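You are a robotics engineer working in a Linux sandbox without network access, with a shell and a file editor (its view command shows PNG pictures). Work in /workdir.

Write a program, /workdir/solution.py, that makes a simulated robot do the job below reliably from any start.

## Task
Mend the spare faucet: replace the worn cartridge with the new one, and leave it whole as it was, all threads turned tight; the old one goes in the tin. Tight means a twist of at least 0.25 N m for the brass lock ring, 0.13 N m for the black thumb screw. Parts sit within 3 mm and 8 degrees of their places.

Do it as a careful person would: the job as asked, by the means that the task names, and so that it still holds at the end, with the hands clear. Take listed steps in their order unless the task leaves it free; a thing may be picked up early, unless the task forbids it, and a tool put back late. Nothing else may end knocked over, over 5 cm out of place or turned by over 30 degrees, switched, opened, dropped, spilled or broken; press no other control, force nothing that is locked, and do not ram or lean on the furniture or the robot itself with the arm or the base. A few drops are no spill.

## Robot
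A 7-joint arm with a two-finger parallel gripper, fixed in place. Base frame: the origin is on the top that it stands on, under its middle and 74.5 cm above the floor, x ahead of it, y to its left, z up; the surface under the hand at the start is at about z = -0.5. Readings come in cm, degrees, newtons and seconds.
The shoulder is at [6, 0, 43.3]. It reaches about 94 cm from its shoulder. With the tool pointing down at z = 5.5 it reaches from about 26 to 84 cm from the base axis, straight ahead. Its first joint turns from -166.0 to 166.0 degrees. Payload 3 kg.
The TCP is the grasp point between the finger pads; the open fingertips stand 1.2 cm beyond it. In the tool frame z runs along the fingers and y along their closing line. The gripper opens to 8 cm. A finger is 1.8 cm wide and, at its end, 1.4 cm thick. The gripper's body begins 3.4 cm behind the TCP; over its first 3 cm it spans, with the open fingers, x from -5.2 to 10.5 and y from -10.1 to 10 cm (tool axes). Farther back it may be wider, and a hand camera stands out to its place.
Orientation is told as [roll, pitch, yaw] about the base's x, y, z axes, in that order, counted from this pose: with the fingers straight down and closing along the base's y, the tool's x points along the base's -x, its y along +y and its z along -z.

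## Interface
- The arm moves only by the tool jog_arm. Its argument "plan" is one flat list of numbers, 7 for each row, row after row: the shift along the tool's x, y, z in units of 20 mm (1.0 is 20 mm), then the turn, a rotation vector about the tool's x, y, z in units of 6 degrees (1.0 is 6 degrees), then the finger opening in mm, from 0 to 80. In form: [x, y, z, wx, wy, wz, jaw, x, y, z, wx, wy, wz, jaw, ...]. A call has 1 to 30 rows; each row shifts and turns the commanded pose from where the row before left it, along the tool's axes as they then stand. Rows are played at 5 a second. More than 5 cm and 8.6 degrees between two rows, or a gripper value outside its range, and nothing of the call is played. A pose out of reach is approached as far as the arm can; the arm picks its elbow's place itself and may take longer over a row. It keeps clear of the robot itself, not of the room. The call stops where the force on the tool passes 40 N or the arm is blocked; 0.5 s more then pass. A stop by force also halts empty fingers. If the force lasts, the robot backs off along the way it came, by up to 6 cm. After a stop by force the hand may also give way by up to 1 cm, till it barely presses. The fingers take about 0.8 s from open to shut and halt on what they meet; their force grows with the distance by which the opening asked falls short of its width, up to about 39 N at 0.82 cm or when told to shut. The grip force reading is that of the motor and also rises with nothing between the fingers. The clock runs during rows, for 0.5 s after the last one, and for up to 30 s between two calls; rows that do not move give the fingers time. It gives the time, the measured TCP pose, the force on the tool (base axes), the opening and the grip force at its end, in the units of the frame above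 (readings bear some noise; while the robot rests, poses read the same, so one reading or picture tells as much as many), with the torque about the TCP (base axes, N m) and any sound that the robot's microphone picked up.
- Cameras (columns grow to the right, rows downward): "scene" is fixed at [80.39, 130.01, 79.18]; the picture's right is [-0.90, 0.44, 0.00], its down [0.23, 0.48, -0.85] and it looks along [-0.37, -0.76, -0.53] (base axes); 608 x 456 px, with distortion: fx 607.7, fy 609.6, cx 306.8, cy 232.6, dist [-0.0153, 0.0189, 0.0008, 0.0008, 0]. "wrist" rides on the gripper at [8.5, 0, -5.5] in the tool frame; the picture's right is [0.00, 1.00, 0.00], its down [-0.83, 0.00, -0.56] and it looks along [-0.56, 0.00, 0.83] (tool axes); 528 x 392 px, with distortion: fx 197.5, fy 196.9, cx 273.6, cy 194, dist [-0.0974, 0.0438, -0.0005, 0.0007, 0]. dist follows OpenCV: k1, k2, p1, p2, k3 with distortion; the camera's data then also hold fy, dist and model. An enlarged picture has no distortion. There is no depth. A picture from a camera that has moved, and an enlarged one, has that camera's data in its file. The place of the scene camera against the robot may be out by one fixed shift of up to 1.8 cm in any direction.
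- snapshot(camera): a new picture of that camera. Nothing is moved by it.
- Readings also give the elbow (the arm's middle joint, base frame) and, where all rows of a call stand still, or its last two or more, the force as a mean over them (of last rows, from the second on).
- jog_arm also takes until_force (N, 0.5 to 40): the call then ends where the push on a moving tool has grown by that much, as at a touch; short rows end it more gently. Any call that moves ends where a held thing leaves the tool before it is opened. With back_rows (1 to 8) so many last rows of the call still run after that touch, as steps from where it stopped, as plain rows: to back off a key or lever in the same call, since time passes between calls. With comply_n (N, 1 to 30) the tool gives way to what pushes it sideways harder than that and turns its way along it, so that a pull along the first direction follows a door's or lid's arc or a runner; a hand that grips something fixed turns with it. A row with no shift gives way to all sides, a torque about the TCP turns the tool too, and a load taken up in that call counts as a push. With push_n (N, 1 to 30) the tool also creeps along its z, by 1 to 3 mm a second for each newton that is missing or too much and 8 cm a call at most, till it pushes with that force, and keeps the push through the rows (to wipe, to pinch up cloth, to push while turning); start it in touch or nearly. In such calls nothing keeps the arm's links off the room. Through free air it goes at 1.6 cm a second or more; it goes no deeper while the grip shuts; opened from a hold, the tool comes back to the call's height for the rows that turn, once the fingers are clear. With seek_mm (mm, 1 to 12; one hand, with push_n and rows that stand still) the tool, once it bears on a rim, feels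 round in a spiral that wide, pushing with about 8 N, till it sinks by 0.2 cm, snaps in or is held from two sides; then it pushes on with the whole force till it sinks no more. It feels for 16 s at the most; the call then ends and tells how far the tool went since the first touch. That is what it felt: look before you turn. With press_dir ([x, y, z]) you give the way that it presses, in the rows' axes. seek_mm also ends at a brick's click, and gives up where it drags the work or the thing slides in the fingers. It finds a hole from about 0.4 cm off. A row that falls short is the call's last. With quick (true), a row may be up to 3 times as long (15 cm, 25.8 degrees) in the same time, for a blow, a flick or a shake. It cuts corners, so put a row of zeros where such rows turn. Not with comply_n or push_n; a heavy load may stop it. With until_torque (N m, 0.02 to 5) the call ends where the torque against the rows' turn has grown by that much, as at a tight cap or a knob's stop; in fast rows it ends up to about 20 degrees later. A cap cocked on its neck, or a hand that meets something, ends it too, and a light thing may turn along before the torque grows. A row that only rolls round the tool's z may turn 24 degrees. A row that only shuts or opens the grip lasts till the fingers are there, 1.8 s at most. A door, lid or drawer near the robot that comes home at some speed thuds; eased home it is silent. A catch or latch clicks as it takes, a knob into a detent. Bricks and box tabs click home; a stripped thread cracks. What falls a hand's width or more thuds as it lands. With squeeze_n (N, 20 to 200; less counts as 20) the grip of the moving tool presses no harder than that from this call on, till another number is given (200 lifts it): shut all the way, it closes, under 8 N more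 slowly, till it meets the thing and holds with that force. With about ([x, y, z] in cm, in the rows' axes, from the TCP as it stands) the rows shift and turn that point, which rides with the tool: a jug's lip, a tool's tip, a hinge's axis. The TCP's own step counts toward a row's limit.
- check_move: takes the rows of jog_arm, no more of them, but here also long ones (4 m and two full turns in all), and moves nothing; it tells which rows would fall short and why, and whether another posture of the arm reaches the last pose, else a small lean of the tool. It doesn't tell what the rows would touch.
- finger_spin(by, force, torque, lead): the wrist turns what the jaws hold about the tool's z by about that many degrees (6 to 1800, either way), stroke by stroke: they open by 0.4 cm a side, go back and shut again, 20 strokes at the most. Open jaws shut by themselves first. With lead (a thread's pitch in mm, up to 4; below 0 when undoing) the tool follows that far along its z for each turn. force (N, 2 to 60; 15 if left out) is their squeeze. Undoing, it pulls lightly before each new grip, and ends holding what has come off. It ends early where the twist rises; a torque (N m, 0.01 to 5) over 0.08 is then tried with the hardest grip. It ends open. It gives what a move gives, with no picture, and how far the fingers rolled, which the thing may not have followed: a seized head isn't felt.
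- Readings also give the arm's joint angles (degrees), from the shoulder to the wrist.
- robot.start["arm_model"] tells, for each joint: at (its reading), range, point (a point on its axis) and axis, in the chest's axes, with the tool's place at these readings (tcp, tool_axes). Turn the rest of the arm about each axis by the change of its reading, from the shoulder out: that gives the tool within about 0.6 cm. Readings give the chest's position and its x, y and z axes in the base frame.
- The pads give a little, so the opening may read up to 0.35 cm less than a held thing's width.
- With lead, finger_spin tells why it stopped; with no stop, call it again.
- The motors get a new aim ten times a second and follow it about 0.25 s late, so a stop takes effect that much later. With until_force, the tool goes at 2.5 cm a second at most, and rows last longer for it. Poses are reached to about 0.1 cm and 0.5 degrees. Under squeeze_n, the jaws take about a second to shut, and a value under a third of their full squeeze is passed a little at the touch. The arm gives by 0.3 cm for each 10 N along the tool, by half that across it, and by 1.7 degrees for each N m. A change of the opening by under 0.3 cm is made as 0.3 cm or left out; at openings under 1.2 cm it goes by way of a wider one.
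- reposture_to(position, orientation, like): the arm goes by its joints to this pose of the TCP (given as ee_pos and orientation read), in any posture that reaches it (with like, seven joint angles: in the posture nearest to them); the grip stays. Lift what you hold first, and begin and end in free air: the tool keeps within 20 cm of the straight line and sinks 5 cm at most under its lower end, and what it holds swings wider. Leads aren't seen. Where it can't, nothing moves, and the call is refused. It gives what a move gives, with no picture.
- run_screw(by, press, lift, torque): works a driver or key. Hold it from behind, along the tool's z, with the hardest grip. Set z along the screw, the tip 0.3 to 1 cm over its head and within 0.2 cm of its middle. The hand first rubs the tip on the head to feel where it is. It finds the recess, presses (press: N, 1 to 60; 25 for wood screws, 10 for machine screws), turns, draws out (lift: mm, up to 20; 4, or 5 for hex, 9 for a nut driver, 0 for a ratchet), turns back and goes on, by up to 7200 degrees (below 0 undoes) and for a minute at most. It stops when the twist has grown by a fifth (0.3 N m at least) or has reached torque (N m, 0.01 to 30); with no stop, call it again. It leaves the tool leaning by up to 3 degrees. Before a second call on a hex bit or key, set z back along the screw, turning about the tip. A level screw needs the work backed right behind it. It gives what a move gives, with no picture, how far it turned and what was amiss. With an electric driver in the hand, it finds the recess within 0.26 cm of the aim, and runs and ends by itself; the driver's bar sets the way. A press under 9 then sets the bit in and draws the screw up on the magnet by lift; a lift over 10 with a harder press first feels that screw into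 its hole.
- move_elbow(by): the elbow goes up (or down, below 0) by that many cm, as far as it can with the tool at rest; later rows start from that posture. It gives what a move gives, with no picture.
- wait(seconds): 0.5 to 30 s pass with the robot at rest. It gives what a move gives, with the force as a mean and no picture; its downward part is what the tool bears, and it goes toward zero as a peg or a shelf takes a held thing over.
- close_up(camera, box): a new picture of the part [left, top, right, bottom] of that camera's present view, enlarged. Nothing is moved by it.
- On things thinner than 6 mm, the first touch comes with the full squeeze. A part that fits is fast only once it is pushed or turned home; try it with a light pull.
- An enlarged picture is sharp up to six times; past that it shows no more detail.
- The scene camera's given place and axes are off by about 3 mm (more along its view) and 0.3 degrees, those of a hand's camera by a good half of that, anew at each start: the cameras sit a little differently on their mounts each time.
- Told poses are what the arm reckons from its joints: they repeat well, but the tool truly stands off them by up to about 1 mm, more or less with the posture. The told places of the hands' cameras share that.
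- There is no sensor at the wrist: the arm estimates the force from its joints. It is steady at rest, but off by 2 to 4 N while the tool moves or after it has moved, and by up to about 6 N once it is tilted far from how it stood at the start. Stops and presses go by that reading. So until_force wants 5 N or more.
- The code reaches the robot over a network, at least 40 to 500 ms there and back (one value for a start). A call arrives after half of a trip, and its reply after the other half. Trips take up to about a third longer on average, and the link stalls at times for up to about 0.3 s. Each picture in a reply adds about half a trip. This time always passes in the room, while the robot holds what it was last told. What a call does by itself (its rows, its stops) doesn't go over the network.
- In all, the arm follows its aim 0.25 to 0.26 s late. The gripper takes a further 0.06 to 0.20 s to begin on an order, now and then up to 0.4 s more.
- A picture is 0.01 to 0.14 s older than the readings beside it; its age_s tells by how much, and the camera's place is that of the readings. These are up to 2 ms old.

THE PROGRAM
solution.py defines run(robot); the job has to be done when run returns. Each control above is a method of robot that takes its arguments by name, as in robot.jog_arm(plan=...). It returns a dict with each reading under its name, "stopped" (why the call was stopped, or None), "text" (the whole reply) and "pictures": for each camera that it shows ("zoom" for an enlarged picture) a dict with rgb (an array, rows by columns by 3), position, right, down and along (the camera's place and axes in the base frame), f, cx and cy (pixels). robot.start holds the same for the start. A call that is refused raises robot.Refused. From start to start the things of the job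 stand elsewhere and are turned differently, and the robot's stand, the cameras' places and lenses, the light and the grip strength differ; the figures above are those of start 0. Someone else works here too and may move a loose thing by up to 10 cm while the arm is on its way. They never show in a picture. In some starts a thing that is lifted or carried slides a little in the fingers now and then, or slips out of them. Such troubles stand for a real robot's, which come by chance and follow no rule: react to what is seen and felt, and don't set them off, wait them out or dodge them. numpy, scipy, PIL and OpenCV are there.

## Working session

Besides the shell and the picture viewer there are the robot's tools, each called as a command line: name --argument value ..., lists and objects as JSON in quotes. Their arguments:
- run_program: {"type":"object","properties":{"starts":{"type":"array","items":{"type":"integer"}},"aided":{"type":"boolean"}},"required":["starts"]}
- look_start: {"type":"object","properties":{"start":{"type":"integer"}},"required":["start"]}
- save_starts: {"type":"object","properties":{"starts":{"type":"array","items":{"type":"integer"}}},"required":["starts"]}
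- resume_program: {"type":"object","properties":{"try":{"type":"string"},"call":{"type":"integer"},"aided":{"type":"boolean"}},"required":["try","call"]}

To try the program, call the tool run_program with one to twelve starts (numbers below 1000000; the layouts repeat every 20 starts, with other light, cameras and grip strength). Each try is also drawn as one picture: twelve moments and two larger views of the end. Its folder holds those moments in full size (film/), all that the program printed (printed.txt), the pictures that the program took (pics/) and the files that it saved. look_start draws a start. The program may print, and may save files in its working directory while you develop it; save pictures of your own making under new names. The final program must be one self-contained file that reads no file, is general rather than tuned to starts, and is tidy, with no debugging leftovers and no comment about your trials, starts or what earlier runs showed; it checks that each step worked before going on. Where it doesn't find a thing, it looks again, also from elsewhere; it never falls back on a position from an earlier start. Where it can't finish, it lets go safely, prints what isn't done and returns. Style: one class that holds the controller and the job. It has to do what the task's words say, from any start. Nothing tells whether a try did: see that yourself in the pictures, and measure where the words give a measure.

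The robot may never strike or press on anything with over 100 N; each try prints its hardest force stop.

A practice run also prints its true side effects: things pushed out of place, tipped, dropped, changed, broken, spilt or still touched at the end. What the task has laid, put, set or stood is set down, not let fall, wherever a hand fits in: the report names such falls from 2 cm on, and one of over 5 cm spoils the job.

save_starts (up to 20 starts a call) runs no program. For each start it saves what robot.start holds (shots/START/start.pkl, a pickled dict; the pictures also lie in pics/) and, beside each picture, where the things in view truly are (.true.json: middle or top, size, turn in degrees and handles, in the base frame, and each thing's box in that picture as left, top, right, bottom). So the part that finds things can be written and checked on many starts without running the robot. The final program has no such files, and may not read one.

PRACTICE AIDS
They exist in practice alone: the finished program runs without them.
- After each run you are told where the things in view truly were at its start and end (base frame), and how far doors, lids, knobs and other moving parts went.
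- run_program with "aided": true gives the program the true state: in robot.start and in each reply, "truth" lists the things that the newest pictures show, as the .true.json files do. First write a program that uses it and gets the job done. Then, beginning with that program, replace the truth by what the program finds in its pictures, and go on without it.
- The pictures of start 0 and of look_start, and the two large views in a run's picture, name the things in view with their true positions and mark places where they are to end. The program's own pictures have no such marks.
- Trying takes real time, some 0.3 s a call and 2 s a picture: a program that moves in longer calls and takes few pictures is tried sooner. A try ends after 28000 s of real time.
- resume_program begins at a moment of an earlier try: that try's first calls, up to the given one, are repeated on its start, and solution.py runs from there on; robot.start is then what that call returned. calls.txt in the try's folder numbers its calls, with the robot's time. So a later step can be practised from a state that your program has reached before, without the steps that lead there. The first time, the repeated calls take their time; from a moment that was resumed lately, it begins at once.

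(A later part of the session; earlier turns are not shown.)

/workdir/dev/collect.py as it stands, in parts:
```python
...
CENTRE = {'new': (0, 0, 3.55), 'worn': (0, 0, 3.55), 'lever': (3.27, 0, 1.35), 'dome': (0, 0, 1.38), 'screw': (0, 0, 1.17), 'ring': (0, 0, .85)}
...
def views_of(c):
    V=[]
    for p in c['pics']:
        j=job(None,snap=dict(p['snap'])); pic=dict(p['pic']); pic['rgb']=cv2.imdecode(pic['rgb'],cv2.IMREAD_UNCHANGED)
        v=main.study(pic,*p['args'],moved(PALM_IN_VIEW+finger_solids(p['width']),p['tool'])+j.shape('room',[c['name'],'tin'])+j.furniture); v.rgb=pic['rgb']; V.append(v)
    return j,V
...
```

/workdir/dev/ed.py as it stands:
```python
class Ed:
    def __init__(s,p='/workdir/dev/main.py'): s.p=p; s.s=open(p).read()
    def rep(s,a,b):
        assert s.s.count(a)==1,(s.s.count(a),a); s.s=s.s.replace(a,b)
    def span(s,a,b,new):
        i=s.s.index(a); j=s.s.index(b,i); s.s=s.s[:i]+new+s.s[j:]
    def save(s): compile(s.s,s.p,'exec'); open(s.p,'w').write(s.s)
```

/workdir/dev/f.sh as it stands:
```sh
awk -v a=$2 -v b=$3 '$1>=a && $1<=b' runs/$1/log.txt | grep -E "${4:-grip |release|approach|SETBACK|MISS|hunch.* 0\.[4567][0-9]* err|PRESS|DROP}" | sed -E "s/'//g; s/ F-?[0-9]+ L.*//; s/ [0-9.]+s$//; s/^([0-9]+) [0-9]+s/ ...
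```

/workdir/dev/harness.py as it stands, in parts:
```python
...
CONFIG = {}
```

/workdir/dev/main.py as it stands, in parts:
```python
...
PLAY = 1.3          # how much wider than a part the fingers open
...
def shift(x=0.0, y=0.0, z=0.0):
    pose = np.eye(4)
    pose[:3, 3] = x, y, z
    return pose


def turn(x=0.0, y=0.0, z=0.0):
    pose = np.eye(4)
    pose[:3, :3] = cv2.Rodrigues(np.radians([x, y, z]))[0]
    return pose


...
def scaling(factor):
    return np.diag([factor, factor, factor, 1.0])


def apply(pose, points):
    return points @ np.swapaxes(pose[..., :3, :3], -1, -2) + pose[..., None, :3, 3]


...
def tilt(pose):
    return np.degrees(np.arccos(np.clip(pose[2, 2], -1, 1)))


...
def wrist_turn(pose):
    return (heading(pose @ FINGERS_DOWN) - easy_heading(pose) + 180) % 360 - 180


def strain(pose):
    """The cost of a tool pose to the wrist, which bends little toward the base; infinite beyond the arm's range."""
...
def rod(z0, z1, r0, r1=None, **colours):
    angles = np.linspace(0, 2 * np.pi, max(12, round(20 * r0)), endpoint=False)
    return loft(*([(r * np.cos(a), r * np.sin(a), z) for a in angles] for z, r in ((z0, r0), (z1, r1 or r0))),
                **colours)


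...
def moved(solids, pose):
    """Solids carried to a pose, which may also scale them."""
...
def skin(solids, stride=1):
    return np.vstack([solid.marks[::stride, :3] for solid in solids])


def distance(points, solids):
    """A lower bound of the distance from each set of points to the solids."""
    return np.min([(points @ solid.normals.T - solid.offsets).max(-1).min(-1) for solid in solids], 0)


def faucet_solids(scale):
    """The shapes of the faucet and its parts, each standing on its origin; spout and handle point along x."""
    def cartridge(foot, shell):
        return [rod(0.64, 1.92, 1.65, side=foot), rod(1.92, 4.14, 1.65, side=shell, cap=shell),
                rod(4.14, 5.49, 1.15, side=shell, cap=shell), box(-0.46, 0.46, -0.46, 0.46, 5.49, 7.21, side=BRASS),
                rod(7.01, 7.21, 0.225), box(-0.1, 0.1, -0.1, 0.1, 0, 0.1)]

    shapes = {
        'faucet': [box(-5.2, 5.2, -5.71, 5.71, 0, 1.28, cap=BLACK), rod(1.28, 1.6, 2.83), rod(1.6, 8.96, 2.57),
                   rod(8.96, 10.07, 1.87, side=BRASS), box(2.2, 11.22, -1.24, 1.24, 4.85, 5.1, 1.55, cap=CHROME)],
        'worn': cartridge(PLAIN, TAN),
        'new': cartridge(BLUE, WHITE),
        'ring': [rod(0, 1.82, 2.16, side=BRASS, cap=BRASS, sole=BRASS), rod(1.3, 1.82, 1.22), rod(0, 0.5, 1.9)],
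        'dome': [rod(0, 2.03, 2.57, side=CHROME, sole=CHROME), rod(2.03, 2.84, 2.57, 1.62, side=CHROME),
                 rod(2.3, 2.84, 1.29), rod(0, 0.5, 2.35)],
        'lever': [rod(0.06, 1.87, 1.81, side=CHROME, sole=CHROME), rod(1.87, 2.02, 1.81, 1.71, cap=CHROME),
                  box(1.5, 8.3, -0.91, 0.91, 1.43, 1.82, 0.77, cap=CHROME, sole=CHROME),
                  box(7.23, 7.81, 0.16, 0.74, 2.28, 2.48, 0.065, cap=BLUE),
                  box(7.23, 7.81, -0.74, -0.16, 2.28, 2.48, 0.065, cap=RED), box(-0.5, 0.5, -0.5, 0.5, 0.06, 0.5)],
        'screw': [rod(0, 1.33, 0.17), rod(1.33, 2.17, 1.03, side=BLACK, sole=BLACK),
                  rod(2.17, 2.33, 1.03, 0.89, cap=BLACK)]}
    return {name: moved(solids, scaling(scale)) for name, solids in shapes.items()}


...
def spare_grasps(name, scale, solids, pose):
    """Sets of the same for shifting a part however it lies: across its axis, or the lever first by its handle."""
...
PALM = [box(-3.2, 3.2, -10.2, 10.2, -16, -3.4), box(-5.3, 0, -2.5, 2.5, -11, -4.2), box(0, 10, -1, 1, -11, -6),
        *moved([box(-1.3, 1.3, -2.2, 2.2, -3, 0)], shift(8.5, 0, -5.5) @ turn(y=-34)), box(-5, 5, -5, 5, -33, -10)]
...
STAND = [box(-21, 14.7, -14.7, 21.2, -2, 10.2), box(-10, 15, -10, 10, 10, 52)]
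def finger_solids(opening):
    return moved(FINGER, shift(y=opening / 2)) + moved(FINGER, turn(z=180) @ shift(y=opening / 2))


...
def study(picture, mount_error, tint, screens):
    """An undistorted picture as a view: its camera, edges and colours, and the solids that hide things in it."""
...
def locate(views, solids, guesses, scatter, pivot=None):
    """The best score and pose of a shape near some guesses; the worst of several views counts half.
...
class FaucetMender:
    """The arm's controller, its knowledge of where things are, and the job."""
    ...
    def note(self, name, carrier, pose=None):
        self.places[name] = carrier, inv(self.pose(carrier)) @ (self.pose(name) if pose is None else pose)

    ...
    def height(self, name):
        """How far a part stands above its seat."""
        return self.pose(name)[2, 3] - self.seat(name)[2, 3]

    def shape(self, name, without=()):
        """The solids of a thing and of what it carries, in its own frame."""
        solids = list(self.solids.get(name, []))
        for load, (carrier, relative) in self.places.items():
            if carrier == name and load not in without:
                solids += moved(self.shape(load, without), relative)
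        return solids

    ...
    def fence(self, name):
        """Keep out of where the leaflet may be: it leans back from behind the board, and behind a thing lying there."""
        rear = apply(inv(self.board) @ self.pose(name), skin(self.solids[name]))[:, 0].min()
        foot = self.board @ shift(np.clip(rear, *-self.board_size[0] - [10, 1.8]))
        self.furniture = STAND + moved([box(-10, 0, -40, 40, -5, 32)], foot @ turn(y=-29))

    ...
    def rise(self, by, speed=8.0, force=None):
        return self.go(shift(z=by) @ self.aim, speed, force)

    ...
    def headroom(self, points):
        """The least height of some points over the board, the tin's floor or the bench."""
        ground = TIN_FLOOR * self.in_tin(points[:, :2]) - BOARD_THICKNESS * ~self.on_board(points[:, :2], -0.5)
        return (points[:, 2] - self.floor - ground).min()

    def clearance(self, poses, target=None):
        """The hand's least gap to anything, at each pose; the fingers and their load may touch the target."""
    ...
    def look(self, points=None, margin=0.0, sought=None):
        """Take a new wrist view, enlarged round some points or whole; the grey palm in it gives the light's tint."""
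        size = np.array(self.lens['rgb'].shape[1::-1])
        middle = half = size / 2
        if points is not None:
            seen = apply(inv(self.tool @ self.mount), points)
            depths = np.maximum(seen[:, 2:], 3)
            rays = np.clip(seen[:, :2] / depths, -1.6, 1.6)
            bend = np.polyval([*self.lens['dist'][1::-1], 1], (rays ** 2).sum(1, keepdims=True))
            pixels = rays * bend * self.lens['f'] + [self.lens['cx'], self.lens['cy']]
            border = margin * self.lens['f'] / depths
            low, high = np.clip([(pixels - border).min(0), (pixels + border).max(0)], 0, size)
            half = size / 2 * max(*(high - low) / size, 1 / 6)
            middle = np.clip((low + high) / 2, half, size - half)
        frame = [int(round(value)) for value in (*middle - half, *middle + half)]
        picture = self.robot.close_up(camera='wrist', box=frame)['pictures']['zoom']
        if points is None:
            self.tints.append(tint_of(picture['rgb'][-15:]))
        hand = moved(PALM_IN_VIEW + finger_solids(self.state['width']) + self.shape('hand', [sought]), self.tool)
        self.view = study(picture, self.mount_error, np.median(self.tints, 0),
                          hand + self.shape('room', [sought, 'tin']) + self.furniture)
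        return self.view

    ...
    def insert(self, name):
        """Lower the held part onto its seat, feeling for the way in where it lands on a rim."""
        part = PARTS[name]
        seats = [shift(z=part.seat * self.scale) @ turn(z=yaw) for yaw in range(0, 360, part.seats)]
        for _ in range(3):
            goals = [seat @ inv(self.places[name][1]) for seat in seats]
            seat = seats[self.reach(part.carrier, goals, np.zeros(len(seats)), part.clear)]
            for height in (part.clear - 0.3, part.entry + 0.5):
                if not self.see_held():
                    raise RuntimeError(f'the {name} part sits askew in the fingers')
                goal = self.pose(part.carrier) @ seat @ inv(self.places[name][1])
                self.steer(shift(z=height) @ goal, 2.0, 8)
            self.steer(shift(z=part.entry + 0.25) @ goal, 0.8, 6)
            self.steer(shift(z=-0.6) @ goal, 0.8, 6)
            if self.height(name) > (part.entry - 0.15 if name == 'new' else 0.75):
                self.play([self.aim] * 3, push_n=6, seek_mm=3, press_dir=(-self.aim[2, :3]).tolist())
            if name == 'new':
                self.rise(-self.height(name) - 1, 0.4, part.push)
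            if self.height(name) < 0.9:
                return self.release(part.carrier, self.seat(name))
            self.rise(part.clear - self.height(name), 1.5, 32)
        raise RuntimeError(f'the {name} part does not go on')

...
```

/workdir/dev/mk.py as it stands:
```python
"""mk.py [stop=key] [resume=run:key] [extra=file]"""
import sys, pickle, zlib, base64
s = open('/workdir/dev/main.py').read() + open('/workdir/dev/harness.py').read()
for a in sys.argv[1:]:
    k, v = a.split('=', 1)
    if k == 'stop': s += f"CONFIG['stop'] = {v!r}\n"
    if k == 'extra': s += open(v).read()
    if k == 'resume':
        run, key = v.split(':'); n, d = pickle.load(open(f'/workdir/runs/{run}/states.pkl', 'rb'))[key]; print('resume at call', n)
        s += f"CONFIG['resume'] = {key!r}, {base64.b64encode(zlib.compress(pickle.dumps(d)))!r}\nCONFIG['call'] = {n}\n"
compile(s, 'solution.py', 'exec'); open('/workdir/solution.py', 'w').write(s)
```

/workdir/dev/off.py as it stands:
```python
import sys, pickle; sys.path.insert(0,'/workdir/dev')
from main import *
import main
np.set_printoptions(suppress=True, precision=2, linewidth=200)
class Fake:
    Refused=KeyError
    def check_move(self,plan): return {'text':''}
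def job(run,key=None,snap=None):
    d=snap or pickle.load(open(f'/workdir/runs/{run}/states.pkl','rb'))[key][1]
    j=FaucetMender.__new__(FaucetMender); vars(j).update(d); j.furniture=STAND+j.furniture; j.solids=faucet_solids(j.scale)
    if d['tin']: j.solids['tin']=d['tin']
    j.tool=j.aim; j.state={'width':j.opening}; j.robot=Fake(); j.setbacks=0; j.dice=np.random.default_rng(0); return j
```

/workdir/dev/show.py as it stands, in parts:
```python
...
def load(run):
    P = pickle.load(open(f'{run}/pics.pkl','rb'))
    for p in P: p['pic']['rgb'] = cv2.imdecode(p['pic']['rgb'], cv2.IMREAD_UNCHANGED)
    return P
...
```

```bash
cd /workdir; grep -A1 "STOP.*passed its limit" runs/0[3-6]*/log.txt | grep -v "^--" | sed -E 's/runs.//; s/.log.txt//; s/STOP stopped in//; s/the force on the tool passed its limit at//; s/ F-.*//' | cut -c1-75 | paste - - | awk '{$1=$1};1' | sed -E 's/ 0[0-9]+_start[0-9]+-[0-9]+ [0-9]+s//' | tail -40; echo; grep -h "release new faucet" runs/05[1-4]*/log.txt runs/06*/log.txt | sed -E 's/.*dz ([-0-9.]+) \[([^]]*)\].*/\1 [\2]/' | tr '\n' ';'; sed -n 440,448p runs/065_start43/calls.txt | tr '\n' ';'
cat > dev/probe2.py <<'E'
def run(robot):
    def show(r):
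        t = [t for t in robot.snapshot(camera='wrist')['truth'] if t['name']=='new cartridge'] if False else []
        print(r['ee_pos'][2], r['contact_force'], (r['stopped'] or '')[15:70], r.get('heard') or '', end=' | ')
    show(robot.start)
    for i in range(36):
        r = robot.jog_arm(plan=[0, 0, 0.025, 0, 0, 0, 0] * 2)
        show(r)
        if r['contact_force'][2] > 28 or r['stopped']: break
E
cp dev/probe2.py solution.py
```

```text
035_start42:84 159s row 2: 41 N (the -0.11 13.1 035_start42:85 160s row 3: 55 N (the -0.1 12.7
035_start42:86 161s row 3: 58 N (the -0.37 12.2 elbow 30.0 16.8 [-0.25 -0.08 -0.08] 1.4
041_start51:718 1226s row 9: 40 N (the -0.04 60.3 stroke ring 5.813 0.1 [-0.01 -0.02 -1.83] [1.2, 0.7
041_start52:848 1383s row 1: 40 N (the -0.34 -1.7 grip dome 4.496 35.2 [-0.15 -0.12 -0.11] [6.4, -2.0,
041_start55:117 197s row 10: 40 N (the 0.07 -53.2 !! SETBACK stopped in row 10: 40 N (the readings are
041_start55:835 1354s row 9: 40 N (the 0.05 -97.2 !! SETBACK stopped in row 9: 40 N (the readings are
044_start12:929 1759s row 24: 40 N (the -0.15 -18.6 release new faucet dz -0.178 [0.4, 0.6, 0.4] tilt 0
044_start15:551 1150s row 24: 40 N (the -0.08 -4.9 release new faucet dz -0.075 [0.9, -1.6, 4.1] tilt 0
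047_start33:338 574s row 7: 40 N (the 0.0 -27.9 release ring room dz -0.135 [1.5, -0.5, -0.7] tilt 0
051_start86:445 923s row 23: 40 N (the -0.01 -3.1 release new faucet dz -0.163 [0.2, 1.1, 0.1] tilt 0
051_start87:344 708s row 15: 40 N (the -0.25 1.5 PRESS new 0.035 0
051_start89:375 640s row 24: 69 N (the 0.02 7.7 release new faucet dz -0.157 [-1.6, 1.0, 1.1] tilt 0
053_start27:525 919s row 18: 50 N (the 0.14 -6.8 release new faucet dz -0.15 [0.7, -0.6, -2.1] tilt 0
053_start32:306 548s row 7: 40 N (the 0.02 -34.7 release ring room dz -0.195 [-0.4, 0.2, 0.2] tilt 0
065_start43:445 968s row 19: 82 N (the 0.19 9.0 release new faucet dz -0.066 [-2.0, -1.4, -0.6] tilt 0
065_start48:220 409s row 6: 40 N (the -0.05 15.5 release lever room dz 0.102 [0.2, 0.0, -0.3] tilt 1
065_start54:1284 2191s row 10: 40 N (the 0.03 -96.7 PRESS lever -0.008 4

-0.071 [-7.4, -4.9, 20.3];-0.19 [-6.2, -0.2, 18.4];-0.163 [0.2, 1.1, 0.1];-0.025 [3.6, 2.1, -0.9];0.015 [-3.8, -3.9, 20.4];-0.157 [-1.6, 1.0, 1.1];-0.041 [-0.7, -4.6, 19.3];-0.279 [-1.5, -2.2, 17.4];-0.204 [0.4, 0.4, 1.2];-0.184 [-0.8, -0.5, 1.5];-0.108 [-0.7, 0.6, 1.8];-0.134 [-6.4, -1.5, 21.8];-0.137 [-5.5, 1.4, 23.3];-0.107 [-7.5, -5.3, 22.0];-0.116 [-8.8, -0.7, 25.3];-0.214 [-5.1, -5.7, 19.2];-0.15 [0.7, -0.6, -2.1];-0.03 [-5.9, -4.8, 29.3];-0.129 [-8.5, 1.6, 27.4];-0.203 [-1.0, -2.7, 18.8];-0.183 [-2.2, -3.1, 19.5];-0.156 [-4.0, -4.1, 25.8];-0.129 [-2.2, -5.2, 21.4];-0.154 [-5.8, -5.3, 19.9];-0.129 [-7.6, -1.8, 19.0];-0.161 [-4.4, -4.3, 16.8];-0.076 [-3.8, -4.9, 27.2];-0.19 [-3.6, -2.5, 20.9];0.142 [-3.4, -2.6, 20.8];-0.066 [-2.0, -1.4, -0.6];-0.164 [-2.4, 0.7, 22.0];-0.048 [-8.3, -5.7, 23.3];-0.069 [0.0, -4.3, 21.0];-0.139 [-0.4, -7.1, 23.4];-0.05 [-4.4, -4.8, 25.0];-0.237 [-5.6, -4.4, 17.7];-0.095 [-7.6, 0.9, 24.9];440 954.5 s close_up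;441 957.0 s jog_arm;442 958.4 s jog_arm;443 960.7 s jog_arm;444 967.7 s jog_arm;445 972.8 s jog_arm;446 973.9 s jog_arm;447 975.4 s jog_arm;448 977.0 s jog_arm;
```

resume_program --try "065_start43" --call 443

```text
start 43: the program ran to its end; ended at 1011 s after 36 calls; force stops 0; side effects: bt new is still touched; picture: runs/066_start43/film.png
truly, at the start (base frame, cm): new cartridge middle [25.8, 16.5, 3.7], turned -78.0 degrees; tap lever middle [43.5, 32.7, 13.3], turned -141.0 degrees; chrome dome middle [45.5, 30.2, 10.4], turned -141.0 degrees; black thumb screw middle [45.5, 30.2, 13.8], turned -36.0 degrees; scrap top [55.4, 50.1, 0.7], turned -141.0 degrees; tap leaflet middle [58.8, 7.6, 12.7], turned -131.0 degrees
truly, at the end (base frame, cm): new cartridge middle [45.5, 30.3, 10.1], turned -142.0 degrees; tap lever middle [24.8, 30.2, 1.6], turned -97.0 degrees; brass lock ring middle [29.9, 36.6, 1.1], turned 72.0 degrees; chrome dome middle [42.5, 46.7, 1.6], turned 174.0 degrees; black thumb screw middle [28.1, 29.9, 2.1], turned 158.0 degrees; worn cartridge middle [55.4, 50.3, 4.1], turned -95.0 degrees; scrap top [55.4, 50.1, 0.7], turned -141.0 degrees; spare faucet middle [43.6, 32.7, 5.2], turned -142.0 degrees; tap parts board middle [42.2, 34.4, -0.2], turned -141.0 degrees; tin middle [55.4, 50.1, 1.6], turned -141.0 degrees; tap leaflet middle [58.8, 7.6, 12.7], turned -131.0 degrees
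15.82 [-2.1, 0.4, -1.4] 7: the force on the tool changed by as much as was aske  | 15.82 [-2.5, -0.3, 1.0]   | 15.82 [-3.2, -0.8, 3.6]   | 15.81 [-4.1, -1.5, 5.9]   | 15.77 [-4.7, -1.7, 6.9]   | 15.73 [-4.1, -2.3, 7.0]   | 15.63 [-4.6, -2.5, 6.3]   | 15.53 [-5.2, -1.1, 7.1]   | 15.38 [-5.0, -0.2, 8.3]   | 15.31 [-3.9, -0.2, 9.1]   | 15.31 [-4.1, -0.2, 9.4]   | 15.31 [-5.2, -0.8, 13.9]   | 15.26 [-6.3, -1.5, 14.7]   | 15.23 [-4.9, -2.9, 14.8]   | 15.16 [-5.2, -3.5, 14.5]   | 15.03 [-6.3, -2.2, 14.7]   | 14.9 [-2.1, -3.6, 14.6]   | 14.85 [-2.8, -3.9, 14.4]   | 14.7 [-5.7, -2.1, 14.2]   | 14.57 [-3.4, -3.5, 14.3]   | 14.53 [-4.3, -2.9, 13.6]   | 14.39 [-1.8, -4.9, 13.5]   | 14.32 [-5.2, -4.8, 13.8]   | 14.15 [-3.6, -2.9, 14.7]   | 14.09 [-4.9, -2.7, 14.8]   | 14.01 [-3.2, -2.0, 14.8]   | 13.91 [-2.1, -3.1, 15.8]   | 13.83 [-1.2, -3.6, 15.4]   | 13.72 [-3.0, -4.0, 14.8]   | 13.58 [-2.2, -3.9, 15.1]   | 13.56 [-0.8, -3.8, 15.4]   | 13.39 [-3.0, -3.6, 15.1]   | 13.36 [-1.1, -3.2, 14.9]   | 13.24 [-1.6, -3.2, 14.8]   | 13.14 [-1.5, -3.5, 15.5]   | 13.14 [-2.1, -4.0, 17.8]   | 13.13 [-3.0, -4.9, 20.8]   |
```

```bash
cd /workdir; cat > dev/probe2.py <<'E'
def run(robot):
    def mv(cm, speed, jaw=0, **k):
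        n = int(abs(cm) / (speed / 5)) + 1
        for a in range(0, n, 30):
            r = robot.jog_arm(plan=[0, 0, cm / n / 2, 0, 0, 0, jaw] * min(30, n - a), **k)
            if r['stopped']: break
        return r
    def show(tag, r):
        s = r['stopped'] or ''
        print(tag, r['ee_pos'][2], r['contact_force'][2], s[10:200] if 'limit' in s else s[10:18], r.get('heard') or '', end=' | ')
    show('start', robot.start)
    r = mv(1.5, 0.4, until_force=26); show('push', r)
    for i in range(14):
        r = mv(-2.8, 1.0); z = r['ee_pos'][2]; f = r['contact_force'][2]
        if r['stopped']: show('up', r)
        r = mv(z - 13.13 - f * 0.03 + 1.0, 0.4); show('push', r)
E
cp dev/probe2.py solution.py
```

```text
(no output)
```

resume_program --try "065_start43" --call 444

```text
start 43: the program ran to its end; ended at 1155 s after 43 calls; force stops 1, the hardest at 77 N; side effects: bt new is still touched; picture: runs/067_start43/film.png
truly, at the start (base frame, cm): new cartridge middle [25.8, 16.5, 3.7], turned -78.0 degrees; tap lever middle [43.5, 32.7, 13.3], turned -141.0 degrees; chrome dome middle [45.5, 30.2, 10.4], turned -141.0 degrees; black thumb screw middle [45.5, 30.2, 13.8], turned -36.0 degrees; scrap top [55.4, 50.1, 0.7], turned -141.0 degrees; tap leaflet middle [58.8, 7.6, 12.7], turned -131.0 degrees
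truly, at the end (base frame, cm): new cartridge middle [45.6, 30.2, 9.9], turned -142.0 degrees; tap lever middle [24.9, 30.4, 1.6], turned -97.0 degrees; brass lock ring middle [30.0, 36.8, 1.1], turned 72.0 degrees; chrome dome middle [42.6, 46.8, 1.6], turned 174.0 degrees; black thumb screw middle [28.2, 30.0, 2.1], turned 158.0 degrees; worn cartridge middle [55.5, 50.5, 4.1], turned -95.0 degrees; scrap top [55.5, 50.3, 0.7], turned -141.0 degrees; spare faucet middle [43.8, 32.6, 5.2], turned -145.0 degrees; tap parts board middle [42.3, 34.6, -0.2], turned -141.0 degrees; tin middle [55.5, 50.3, 1.6], turned -141.0 degrees; tap leaflet middle [58.8, 7.6, 12.7], turned -131.0 degrees
start 14.09 15.7   | push 12.89 -0.6  row 19: the force on the tool passed its limit at 77 N (the readings are from after the stop); the commanded pose is now the measured one  | push 12.89 21.1   | push 12.88 23.0   | push 12.88 18.5   | push 12.89 20.4   | push 12.88 18.9   | push 12.89 16.0   | push 12.91 17.6   | push 12.89 15.7   | push 12.88 22.4   | push 12.93 16.2   | push 12.92 17.5   | push 12.89 18.4   | push 12.9 19.7   | push 12.93 19.8   |
```

```bash
cd /workdir; awk '$1>=555 && $1<=700' runs/065_start52/log.txt | grep -v "check \|elbow" | sed -E "s/ F-?[0-9]+ L.*//" | cut -c1-140 | head -42; echo; grep "SETBACK\|hunch" runs/065_start52/log.txt | tail -4 | cut -c1-140; python3 - <<'E'
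import pickle,numpy as np
for r in ('065_start57','065_start54'):
    P=pickle.load(open(f'runs/{r}/pics.pkl','rb')); last=None
    for i,p in enumerate(P):
        t=p.get('truth',{}).get('screw')
        if t is not None and (last is None or np.linalg.norm(t['c']-last)>1):
            last=t['c']; print(r,i,last,(np.linalg.inv(p['snap']['board'])@np.r_[last,1])[:3].round(1),t['tilt'],p['snap']['board_size'].round(1))
E
```

```text
557 942s approach 4 wrist 50 lean 1 gap [3.08] at [-5.31 -0.14] r 46 0.1s
558 942s see #96 faucet room 0.626 err [-0.02  0.06 -0.04] tilt 0.0/0 yaw -0.2  1.1s
559 942s see #97 new hand 0.634 err [-0.    0.01 -0.19] tilt 0.7/1 yaw 0.5 chg [-0.    0.01 -0.  ] [-0.2  0.6  0. ] 0.6s
560 945s   steer True h 4.791 off [-0.01 -0.03] [1.0, 0.7, -1.0] tilt 1
561 945s see #98 new hand 0.645 err [ 0.01 -0.   -0.25] tilt 0.3/1 yaw 1.0 chg [-0.03 -0.01  0.03] [-0. -0. -0.] 0.6s
562 947s   steer True h 3.862 off [ 0.04 -0.  ] [0.3, 1.4, -0.8] tilt 1
563 948s   steer True h 3.521 off [-0.06  0.04] [0.1, 0.6, -1.3] tilt 1
564 950s   steer False h 2.761 off [-0.04  0.02] [0.5, 1.0, -0.1] tilt 1
566 961s release new faucet dz -0.139 [-0.4, -7.1, 23.4] tilt 1
573 970s approach 4 wrist -40 lean 0 gap [1.55] at [-5.26 -0.16] r 46 0.1s
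576 979s PRESS new 0.034 0
580 988s approach 468 wrist -13 lean 38 gap [0.4] at [-5.61 -5.79] r 51 0.3s
581 988s see #99 ring room 0.529 err [ 0.   -0.12 -0.01] tilt 0.0/180  0.4s
584 993s grip ring 4.462 35.4 [-0.07  0.13 -0.04] [0.1, 0.8, -0.2] -1.0
587 995s see #100 ring hand 0.47 err [ 0.03 -0.08 -0.4 ] tilt 0.6/180 chg [-0.23 -0.    0.3 ] [ 0.  -0.6 -0. ] 0.4s
587 995s   lifted ring 468 [1.5, 0.7, -0.4]
591 1000s approach 664 wrist 17 lean 38 gap [0.7] at [ -8.11 -16.56] r 62 0.4s
592 1000s see #102 ring hand 0.447 err [ 0.03 -0.05 -0.58] tilt 3.2/180 chg [-0.03  0.    0.12] [-0.  -3.1  0. ] 0.5s
595 1006s release ring room dz -0.541 [1.8, 1.1, -0.2] tilt 179
599 1008s see #103 ring room 0.56 err [ 0.06 -0.04  0.05] tilt 0.0/180  0.4s
603 1014s approach 468 wrist 18 lean 0 gap [1.61] at [ -8.69 -16.09] r 62 0.3s
604 1014s see #104 ring room 0.448 err [ 0.07 -0.01  0.05] tilt 0.0/180  0.5s
607 1018s grip ring 4.493 34.8 [-0.03  0.04 -0.07] [0.4, 0.1, 0.1] 28.0
610 1021s see #105 ring hand 0.447 err [-0.2   0.16 -0.28] tilt 0.8/180 chg [-0.33 -0.01  0.25] [ 0.   0.8 -0. ] 0.5s
610 1021s   lifted ring 468 [1.3, 0.1, -2.0]
613 1026s approach 18 wrist 0 lean 1 gap [1.13] at [-5.44  0.08] r 45 0.1s
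614 1026s see #106 faucet room 0.582 err [ 0.01  0.11 -0.04] tilt 0.0/0 yaw -0.9  1.4s
615 1026s see #107 ring hand 0.456 err [-0.19  0.27 -0.34] tilt 0.4/179 chg [-0.08  0.02  0.07] [-0.1 -0.1 -0.1] 0.5s
616 1029s   steer True h 5.084 off [-0.04 -0.04] [0.3, 0.5, 0.0] tilt 179
617 1029s see #108 ring hand 0.47 err [-0.15  0.28 -0.28] tilt 0.3/179 chg [ 0.01 -0.01 -0.02] [ 0.1 -0.   0. ] 0.5s
618 1032s   steer False h 2.077 off [-0.04  0.07] [0.6, 0.7, 0.0] tilt 177
619 1033s   steer False h 2.077 off [ 0.02 -0.02] [0.3, 0.2, 1.0] tilt 177
620 1034s   steer False h 2.06 off [0.02 0.01] [0.6, -0.1, 1.2] tilt 176
621 1034s STOP stopped in row 3: it sank and bears again, or is held from two sides;  [-0.15, 0.19, -1.24] 0.13 -43.4
621 1038s release ring faucet dz 0.82 [1.0, 0.0, 0.4] tilt 180
630 1048s see #109 faucet room 0.58 err [-0.    0.05 -0.05] tilt 0.0/0 yaw -0.0  1.4s
634 1055s   stroke ring 4.554 17.0 [ 0.02 -0.01 -0.02] [0.1, -0.6, -1.0] 14.0
641 1073s   stroke ring 4.513 17.5 [ 0.01  0.04 -0.02] [-0.6, -0.2, 0.0] -176.0
648 1086s   stroke ring 4.575 17.5 [ 0.01 -0.03 -0.  ] [-0.2, 1.8, -0.9] -6.0
655 1100s   stroke ring 4.482 17.1 [ 0.01 -0.04 -0.08] [0.6, 0.9, -0.1] 164.0
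657 1101s STOP stopped in row 6: the torque grew by the amount asked; the commanded p  0.14 -124.3
668 1112s   twist 0.068

1294 1820s   hunch 110 ring faucet 0.525 err [ 0.01  0.01 -0.28] tilt 0.0/180 7.1s
1365 1959s !! SETBACK the fingers missed a part ['fasten', 'tighten', 'grip_thread', 'grip', 'grip'] [61.0, 27.6, 8.2, 141.7, -20.6, 11.8, -
1386 1988s   hunch 119 ring faucet 0.499 err [ 0.03  0.05 -0.14] tilt 0.0/180 7.1s
1398 2008s   hunch 122 ring faucet 0.523 err [-0.01  0.01 -0.27] tilt 0.0/180 6.9s
065_start57 1 [57.  23.7 13.6] [57.  23.7 13.6] 0 [inf inf]
065_start57 27 [57.  23.7 16.3] [-5.2 -0.  16.3] 3 [13.9 29.8]
065_start57 29 [ -5.8 -22.6   0.1] [-9.3 77.9  0.1] 90 [13.9 29.8]
065_start54 1 [55.9 19.3 13.8] [55.9 19.3 13.8] 0 [inf inf]
065_start54 27 [55.8 19.3 16.4] [-5.2 -0.  16.1] 4 [14.  31.5]
065_start54 29 [ 48.1 165.2 -73.6] [118.8 -77.4 -73.9] 90 [14.  31.5]
```

```bash
cd /workdir; awk '$1>=302 && $1<=350' runs/065_start52/log.txt | grep hunch | cut -c1-120; grep -h "hunch.* ring .*/1[78][0-9]" runs/0[3-5]*/log.txt | awk '$7>0.36' | cut -c1-100 | head -12;  python3 - <<'E'
import pickle,numpy as np,cv2
from PIL import Image
P=pickle.load(open('runs/065_start52/pics.pkl','rb'))
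ids=[p['ids'] for p in P if 'ids' in p and p['name']=='ring' and p['result'][0]>0.38][0]+[103,105,110]
im=Image.new('RGB',(440*3,327*2))
for i,k in enumerate(ids): im.paste(Image.fromarray(cv2.imdecode(P[k]['pic']['rgb'],-1)).resize((440,327)),(440*(i%3),327*(i//3)))
im.save('m1.png'); print(ids)
E
```

```text
319 546s   hunch 49 ring faucet 0.338 err [-1.71 -5.07  6.99] tilt 30.2/180 7.0s
347 586s   hunch 55 ring room 0.488 err [ 0.11 -0.04 -0.01] tilt 0.0/180 7.7s
[55, 56, 57, 103, 105, 110]
```

View /workdir/m1.png

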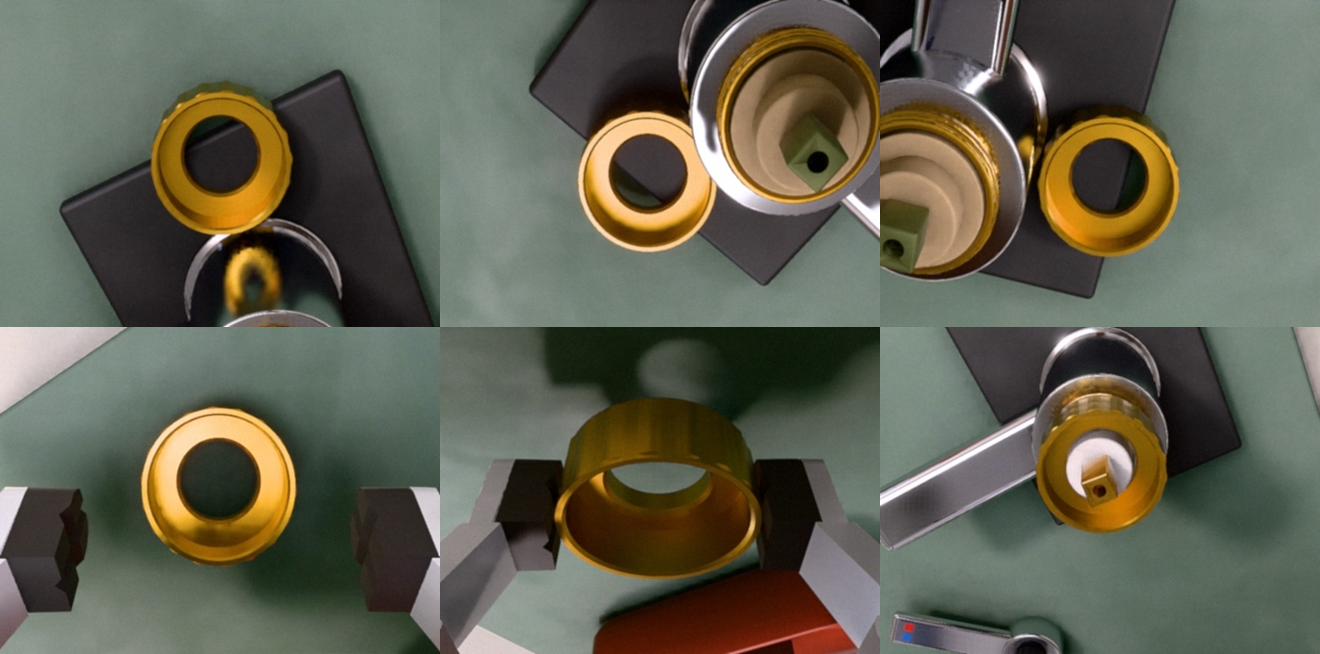

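```bash
cd /workdir; cp dev/cases.pkl dev/cases_old.pkl; python3 dev/collect.py '065*' '053*' '041*'; cat > dev/t_ring.py <<'E'
import os; os.environ['OMP_NUM_THREADS']=os.environ['OPENBLAS_NUM_THREADS']='1'
import sys; sys.path.insert(0,'/workdir/dev')
from collect import *
C=[c for c in pickle.load(open('/workdir/dev/cases.pkl','rb')) if c['name'] in('ring','dome') and c['true']]
for c in C:
    n=c['name']; j,V=views_of(c); t=c['t']
    if 20<t['tilt']<160: print(c['run'],n,t['tilt'],c['tag'],round(tilt(c['result'][1]))); continue
    mid=shift(*np.array(CENTRE[n])*j.scale); out=[]
    up=shift(*t['c'])@inv(mid); dn=shift(*t['c'])@turn(y=180)@inv(mid)
    s=locate(V,j.solids[n],[up],[.4,.4,.8,8,8,0])[0]
    for r in ((1.9,1.95,2.0) if n=='ring' else (2.35,2.42)):
        sol=j.solids[n][:-1]+moved([rod(0,.5,r)],scaling(j.scale))
        out.append(round(float(locate(V,sol,[dn],[.4,.4,.8,8,8,0])[0]),2))
    print(c['run'],n,t['tilt'],c['tag'],'up',round(s,2),'down',out,flush=True)
E
timeout 560 python3 dev/t_ring.py
```

```text
260 187
041_start45 dome 0 dome room 0.68 up 0.66 down [0.51, 0.58]
041_start45 ring 19 ring room 0.65 up 0.53 down [0.37, 0.37, 0.39]
041_start46 ring 0 ring room 0.66 up 0.64 down [0.43, 0.44, 0.43]
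041_start47 dome 0 dome room 0.66 up 0.63 down [0.47, 0.53]
041_start49 ring 0 ring faucet 0.63 up 0.62 down [0.45, 0.45, 0.46]
041_start50 ring 0 ring room 0.69 up 0.66 down [0.46, 0.47, 0.45]
041_start52 ring 0 ring room 0.63 up 0.6 down [0.43, 0.42, 0.44]
041_start52 dome 0 dome room 0.47 up 0.61 down [0.47, 0.53]
041_start52 dome 180 dome room 0.64 up 0.39 down [0.6, 0.6]
041_start52 dome 180 dome room 0.65 up 0.4 down [0.6, 0.59]
041_start52 dome 180 dome room 0.64 up 0.46 down [0.62, 0.6]
041_start54 ring 0 ring room 0.67 up 0.64 down [0.45, 0.43, 0.42]
041_start55 dome 12 dome faucet 0.76 up 0.75 down [0.59, 0.63]
041_start55 dome 0 dome faucet 0.76 up 0.75 down [0.61, 0.68]
053_start24 dome 180 dome room 0.63 up 0.42 down [0.62, 0.65]
053_start24 ring 0 ring room 0.64 up 0.64 down [0.45, 0.45, 0.44]
053_start24 dome 179 dome room 0.71 up 0.5 down [0.72, 0.71]
053_start24 dome 180 dome room 0.65 up 0.49 down [0.7, 0.69]
053_start24 dome 180 dome room 0.60 up 0.39 down [0.68, 0.66]
053_start24 dome 180 dome room 0.60 up 0.38 down [0.67, 0.64]
053_start25 dome 0 dome room 0.62 up 0.62 down [0.48, 0.53]
053_start28 dome 90 dome room 0.47 91
053_start28 dome 90 dome room 0.46 90
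053_start28 dome 180 dome room 0.70 up 0.44 down [0.7, 0.71]
053_start29 ring 0 ring room 0.58 up 0.59 down [0.41, 0.4, 0.41]
053_start29 ring 0 ring room 0.58 up 0.58 down [0.42, 0.42, 0.43]
053_start29 dome 0 dome room 0.48 up 0.49 down [0.39, 0.44]
053_start30 dome 0 dome faucet 0.71 up 0.71 down [0.59, 0.64]
053_start30 dome 0 dome room 0.57 up 0.57 down [0.46, 0.54]
053_start33 dome 0 dome room 0.63 up 0.63 down [0.5, 0.59]
053_start36 ring 0 ring room 0.63 up 0.62 down [0.42, 0.43, 0.44]
053_start36 dome 0 dome room 0.63 up 0.63 down [0.5, 0.58]
065_start40 dome 0 dome faucet 0.68 up 0.69 down [0.56, 0.6]
065_start40 dome 0 dome room 0.59 up 0.6 down [0.45, 0.5]
065_start41 ring 0 ring room 0.60 up 0.61 down [0.43, 0.41, 0.41]
065_start45 ring 0 ring room 0.64 up 0.66 down [0.46, 0.45, 0.44]
065_start45 dome 0 dome room 0.62 up 0.62 down [0.49, 0.57]
065_start46 dome 0 dome faucet 0.75 up 0.75 down [0.62, 0.66]
065_start50 dome 0 dome faucet 0.74 up 0.74 down [0.61, 0.66]
065_start50 ring 0 ring room 0.66 up 0.68 down [0.47, 0.46, 0.46]
065_start52 ring 180 ring room 0.49 up 0.48 down [0.5, 0.53, 0.58]
065_start52 ring 180 ring faucet 0.52 up 0.53 down [0.46, 0.53, 0.53]
065_start52 ring 180 ring faucet 0.50 up 0.5 down [0.45, 0.5, 0.52]
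065_start57 dome 0 dome room 0.52 up 0.53 down [0.44, 0.48]
065_start58 dome 0 dome room 0.61 up 0.61 down [0.46, 0.53]
```

```bash
cd /workdir; python3 - <<'E'
import sys; sys.path.insert(0,'dev')
from ed import Ed
e=Ed()
e.rep("rod(1.3, 1.82, 1.22), rod(0, 0.5, 1.9)]","rod(1.3, 1.82, 1.22), rod(0, 0.5, 2.0)]")
e.rep("""            if name == 'new':
                self.rise(-self.height(name) - 1, 0.4, part.push)
""","""            if name == 'new':  # the arm gives against the seal, so this stops short of the bottom
                self.rise(-self.height(name) - 0.2, 0.4, part.push)
""")
e.rep("""        self.view = study(picture, self.mount_error, np.median(self.tints, 0),
                          hand + self.shape('room', [sought, 'tin']) + self.furniture)
""","""        backdrop = self.furniture if self.setbacks < 2 else STAND  # a part may have rolled toward the leaflet
        self.view = study(picture, self.mount_error, np.median(self.tints, 0),
                          hand + self.shape('room', [sought, 'tin']) + backdrop)
""")
e.save()
E
cat > dev/x52.py <<'E'
def _lose(j): j.note('ring', 'lost')
CONFIG['fasten ring'] = _lose
CONFIG['most'] = 1300
E
python3 dev/mk.py resume="065_start52:fasten ring" stop="fit dome" extra=dev/x52.py
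```

```text
resume at call 576
```

resume_program --try "065_start52" --call 576 --aided true

```text
start 52: the program ran to its end; ended at 1903 s after 599 calls; force stops 0; side effects: none; picture: runs/068_start52/film.png
truly, at the start (base frame, cm): new cartridge middle [17.0, 26.5, 3.7], turned -163.0 degrees; tap lever middle [16.2, 44.2, 13.0], turned -101.0 degrees; chrome dome middle [19.4, 43.6, 10.2], turned -101.0 degrees; black thumb screw middle [19.4, 43.6, 13.7], turned -38.0 degrees; scrap top [14.3, 65.0, 0.6], turned -101.0 degrees; spare faucet middle [16.4, 44.2, 5.1], turned -101.0 degrees; tap parts board middle [14.2, 44.6, -0.2], turned -101.0 degrees; tin middle [14.3, 65.0, 1.5], turned -101.0 degrees; tap leaflet middle [40.1, 34.8, 12.4], turned -97.0 degrees
truly, at the end (base frame, cm): new cartridge middle [19.4, 43.5, 9.7], turned 77.0 degrees; tap lever middle [5.1, 36.3, 1.5], turned -147.0 degrees; brass lock ring middle [19.5, 43.4, 9.9], turned -99.0 degrees; chrome dome middle [6.8, 54.0, 1.6], turned -141.0 degrees; black thumb screw middle [6.8, 33.7, 2.0], turned 145.0 degrees; worn cartridge middle [14.3, 64.9, 4.1], turned -58.0 degrees; scrap top [14.3, 65.0, 0.6], turned -101.0 degrees; spare faucet middle [16.5, 44.1, 5.1], turned -102.0 degrees; tap parts board middle [14.2, 44.6, -0.2], turned -101.0 degrees; tap leaflet middle [40.1, 34.8, 12.4], turned -97.0 degrees; tin middle [14.3, 65.0, 1.5], turned -101.0 degrees
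```

```bash
cd /workdir; bash dev/f.sh 068_start52 0 9999 "release|SETBACK|PRESS|DRAG " 100; grep twist runs/068_start52/log.txt | tail -3
cat > dev/x46.py <<'E'
def _lose(j):
    j.opening = 1.5; j.aim = j.tool; j.note('worn', 'lost', j.board @ shift(2.3, -16.6, 11))
CONFIG['discard worn'] = _lose
CONFIG['most'] = 1300
_att = FaucetMender.recover
def _rec(self, name):
    self.setbacks = max(self.setbacks, 2); return _att(self, name)
FaucetMender.recover = _rec
E
python3 dev/mk.py resume="065_start46:discard worn" stop="fasten ring" extra=dev/x46.py
```

```text
657 release ring room dz -0.396 [2.0, 1.2, 1.3] tilt 88
1025 release ring room dz -0.002 [1.3, 0.8, 1.7] tilt 45
1065 release ring faucet dz 0.195 [-0.3, 0.7, 0.8] tilt 0
1175 PRESS ring 0.03 0
1152 1878s   twist 0.009
1158 1883s   twist 0.51 0.429
1166 1890s   twist 0.6 0.429
resume at call 331
```

resume_program --try "065_start46" --call 352 --aided true

```text
start 46: the program ran to its end; ended at 2799 s after 970 calls; force stops 0; side effects: bt worn was dropped, not set down; picture: runs/069_start46/film.png
truly, at the start (base frame, cm): new cartridge middle [30.3, 30.7, 3.3], turned 91.0 degrees; tap lever middle [35.4, 40.3, 12.5], turned -125.0 degrees; chrome dome middle [38.0, 38.4, 9.8], turned -125.0 degrees; black thumb screw middle [38.0, 38.4, 13.2], turned 169.0 degrees; scrap top [42.5, 60.8, 0.3], turned -125.0 degrees; spare faucet middle [35.6, 40.2, 4.7], turned -125.0 degrees; tap parts board middle [33.7, 41.5, -0.5], turned -125.0 degrees
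truly, at the end (base frame, cm): new cartridge middle [30.2, 30.7, 3.3], turned 91.0 degrees; tap lever middle [16.8, 30.9, 1.2], turned -171.0 degrees; brass lock ring middle [20.9, 40.1, 0.8], turned 21.0 degrees; chrome dome middle [30.2, 53.2, 1.3], turned -173.0 degrees; black thumb screw middle [17.3, 27.8, 1.7], turned 66.0 degrees; worn cartridge middle [47.5, 30.3, 0.6], turned 141.0 degrees; scrap top [42.5, 60.8, 0.3], turned -125.0 degrees; spare faucet middle [35.6, 40.1, 4.7], turned -126.0 degrees; tap parts board middle [33.7, 41.5, -0.5], turned -125.0 degrees; tin middle [42.5, 60.8, 1.2], turned -125.0 degrees; tap leaflet middle [57.7, 21.1, 11.8], turned -127.0 degrees
```

```bash
cd /workdir; grep "hunch\|SETBACK\|DRAG\|NOGRASP" runs/069_start46/log.txt | awk '!/hunch/ || $7>0.3' | cut -c1-110 | head -14; grep -c hunch runs/069_start46/log.txt; python3 - <<'E'
import pickle,numpy as np
for r in ('065_start46','069_start46'):
    P=pickle.load(open(f'runs/{r}/pics.pkl','rb')); last=None; out=[]
    for i,p in enumerate(P):
        t=p.get('truth',{}).get('worn')
        if t is not None and (last is None or np.linalg.norm(t['c']-last)>3):
            last=t['c']; out.append(f"{i}:{(np.linalg.inv(p['snap']['board'])@np.r_[last,1])[:2].round()}")
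    print(r,*out[:14])
E
awk '$1>=657 && $1<=1025' runs/068_start52/log.txt | grep "hunch\|see \|MISS\|MOVED" | awk '!/hunch/ || $7>0.36' | cut -c1-100 | head -12
```

```text
344 740s   hunch 0 worn faucet 0.302 err [-20.78  -1.19   8.57] tilt 0.0/90 yaw 18.1 11.0s
408 874s   hunch 15 worn room 0.602 err [0.12 0.14 0.11] tilt 89.7/90 yaw 0.2 10.0s
425 908s   hunch 19 worn room 0.581 err [0.13 0.14 0.09] tilt 89.5/90 yaw 0.1 2.7s
426 912s NOGRASP worn 52 [0.3, -0.4, 0.9]
427 914s NOGRASP worn 1728 [0.3, -0.5, 0.9]
428 915s NOGRASP worn 1728 [0.4, -0.5, 0.8]
429 916s NOGRASP worn 1728 [0.4, -0.4, 0.8]
429 916s DRAG worn [-16.16 -16.73   0.71]
450 968s   hunch 22 worn room 0.307 err [0.65 1.39 0.06] tilt 90.3/90 yaw -0.2 2.5s
462 988s   hunch 25 worn faucet 0.308 err [-18.42   1.06   8.79] tilt 0.0/90 yaw -38.9 10.3s
514 1096s   hunch 37 worn room 0.579 err [0.16 0.24 0.  ] tilt 89.6/90 yaw -0.7 10.4s
514 1096s DRAG to [-15.08 -13.54   0.71]
515 1109s NOGRASP worn 52 [1.4, 0.9, 1.0]
516 1110s NOGRASP worn 1728 [1.4, 0.8, 1.0]
53
065_start46 34:[-5.  0.] 54:[-5.  0.] 55:[-21. -13.]
069_start46 0:[-21. -13.] 22:[-21. -10.] 40:[-21.  -7.] 73:[-21.  -1.] 88:[-20.   4.] 131:[-20.  -5.] 146:[-18.  -1.] 164:[-18.   4.]
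674 1145s   hunch 18 ring room 0.472 err [ 0.02  0.04 -0.02] tilt 89.2/90 1.5s
713 1197s   hunch 27 ring room 0.461 err [0.07 0.2  0.59] tilt 89.4/90 6.3s
778 1296s   hunch 42 ring room 0.485 err [0.06 0.16 0.62] tilt 89.6/90 6.2s
785 1318s MISS #45 ring room 0.281 err [ 0.16 -0.29  0.62] tilt 89.6/90  0.4s
798 1336s   hunch 46 ring room 0.46 err [0.07 0.21 0.61] tilt 89.5/90 1.7s
837 1389s   hunch 55 ring room 0.455 err [0.05 0.17 0.53] tilt 89.4/90 5.8s
901 1487s   hunch 70 ring room 0.468 err [0.09 0.2  0.6 ] tilt 89.6/90 6.4s
941 1548s   hunch 79 ring room 0.475 err [0.07 0.21 0.61] tilt 89.5/90 6.3s
1005 1648s   hunch 94 ring room 0.485 err [0.08 0.19 0.59] tilt 89.4/90 6.9s
1010 1668s MISS #97 ring room 0.288 err [ 0.13 -0.26  0.59] tilt 89.4/90  0.5s
1016 1675s see #98 ring hand 0.619 err [-0.08  0.03 -0.03] tilt 90.1/90 chg [ 0.03 -0.02  0.61] [ 0.
1022 1692s see #100 ring hand 0.632 err [-0.05  0.1  -0.1 ] tilt 45.7/45 chg [-0.01  0.03 -0.02] [-0
```

```bash
cd /workdir; cat > dev/t46.py <<'E'
import sys; sys.path.insert(0,'/workdir/dev')
from collect import *
P=pickle.load(open('/workdir/runs/069_start46/pics.pkl','rb')); p=P[19]
j=job(None,snap=dict(p['snap'])); j.tool=j.aim=p['tool']; j.state={'width':3.6}
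pose=p['result'][1]; j.note('worn','room',pose); j.fence('worn')
print((inv(j.board)@pose).round(2)[:3], 'gap', j.headroom(apply(pose,skin(j.solids['worn']))))
for goals,costs,w in spare_grasps('worn',j.scale,j.solids['worn'],pose):
    j.opening=w+PLAY
    G=[pose@g for g in goals]; c=np.array(costs)+[strain(g) for g in G]
    u=[i for i in np.argsort(c)[:500] if c[i]<np.inf]; gaps=j.clearance([G[i] for i in u],'worn')
    print(len(u),(gaps>0.3).sum(),gaps.max() if len(u) else '')
    for k in np.argsort(-gaps)[:2]:
        g=G[u[k]]; fingers=finger_solids(j.opening)
        print('  wrist',round(wrist_turn(g)),'z',(inv(j.board)@g)[:3,2].round(2),'furn',distance(apply(g,skin(PALM+fingers,4)),j.furniture).round(2),'palm',j.headroom(apply(g,skin(PALM,3))).round(2),'tips',j.headroom(apply(g,skin(fingers))).round(2))
E
python3 dev/t46.py; awk '$1>=425 && $1<=431' runs/069_start46/log.txt | cut -c1-200; grep "DRAG\|release\|SETBACK" runs/069_start46/log.txt | cut -c1-90 | tail -8
```

```text
[[  0.    -1.     0.04 -21.57]
 [  0.01   0.04   1.   -16.45]
 [ -1.    -0.     0.01   0.71]] gap -0.010572718628122812
107 0 -0.9896325351142488
  wrist -30 z [-0.5   0.03 -0.87] furn -0.22 palm -0.9 tips -0.5
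  wrist -28 z [-0.5  -0.06 -0.86] furn -0.23 palm -1.1 tips -0.54
110 0 -1.7645921120048556
  wrist 150 z [-0.5   0.03 -0.87] furn -0.56 palm -0.93 tips -0.75
  wrist -30 z [-0.5   0.03 -0.87] furn -0.56 palm -0.92 tips -0.75
113 0 -1.8076988992379817
  wrist 150 z [-0.5   0.03 -0.87] furn -0.63 palm -0.94 tips -0.77
  wrist -30 z [-0.5   0.03 -0.87] furn -0.63 palm -0.94 tips -0.77
425 908s   hunch 19 worn room 0.581 err [0.13 0.14 0.09] tilt 89.5/90 yaw 0.1 2.7s
426 912s NOGRASP worn 52 [0.3, -0.4, 0.9]
427 914s NOGRASP worn 1728 [0.3, -0.5, 0.9]
428 915s NOGRASP worn 1728 [0.4, -0.5, 0.8]
429 916s NOGRASP worn 1728 [0.4, -0.4, 0.8]
429 916s DRAG worn [-16.16 -16.73   0.71]
1050 2253s DRAG to [-15.04  -8.87   0.77]
1054 2270s DRAG worn [-15.04  -8.87   0.77]
1139 2449s DRAG to [-13.79  -4.9    0.72]
1143 2465s DRAG worn [-13.79  -4.9    0.72]
1226 2638s DRAG to [-12.48  -0.09   0.73]
1230 2655s DRAG worn [-12.48  -0.09   0.73]
1231 2657s !! SETBACK no clear way within reach ['discard', 'take', 'shove', 'shove', 'app
1253 2700s DRAG worn [-12.47  -0.09   0.72]
```

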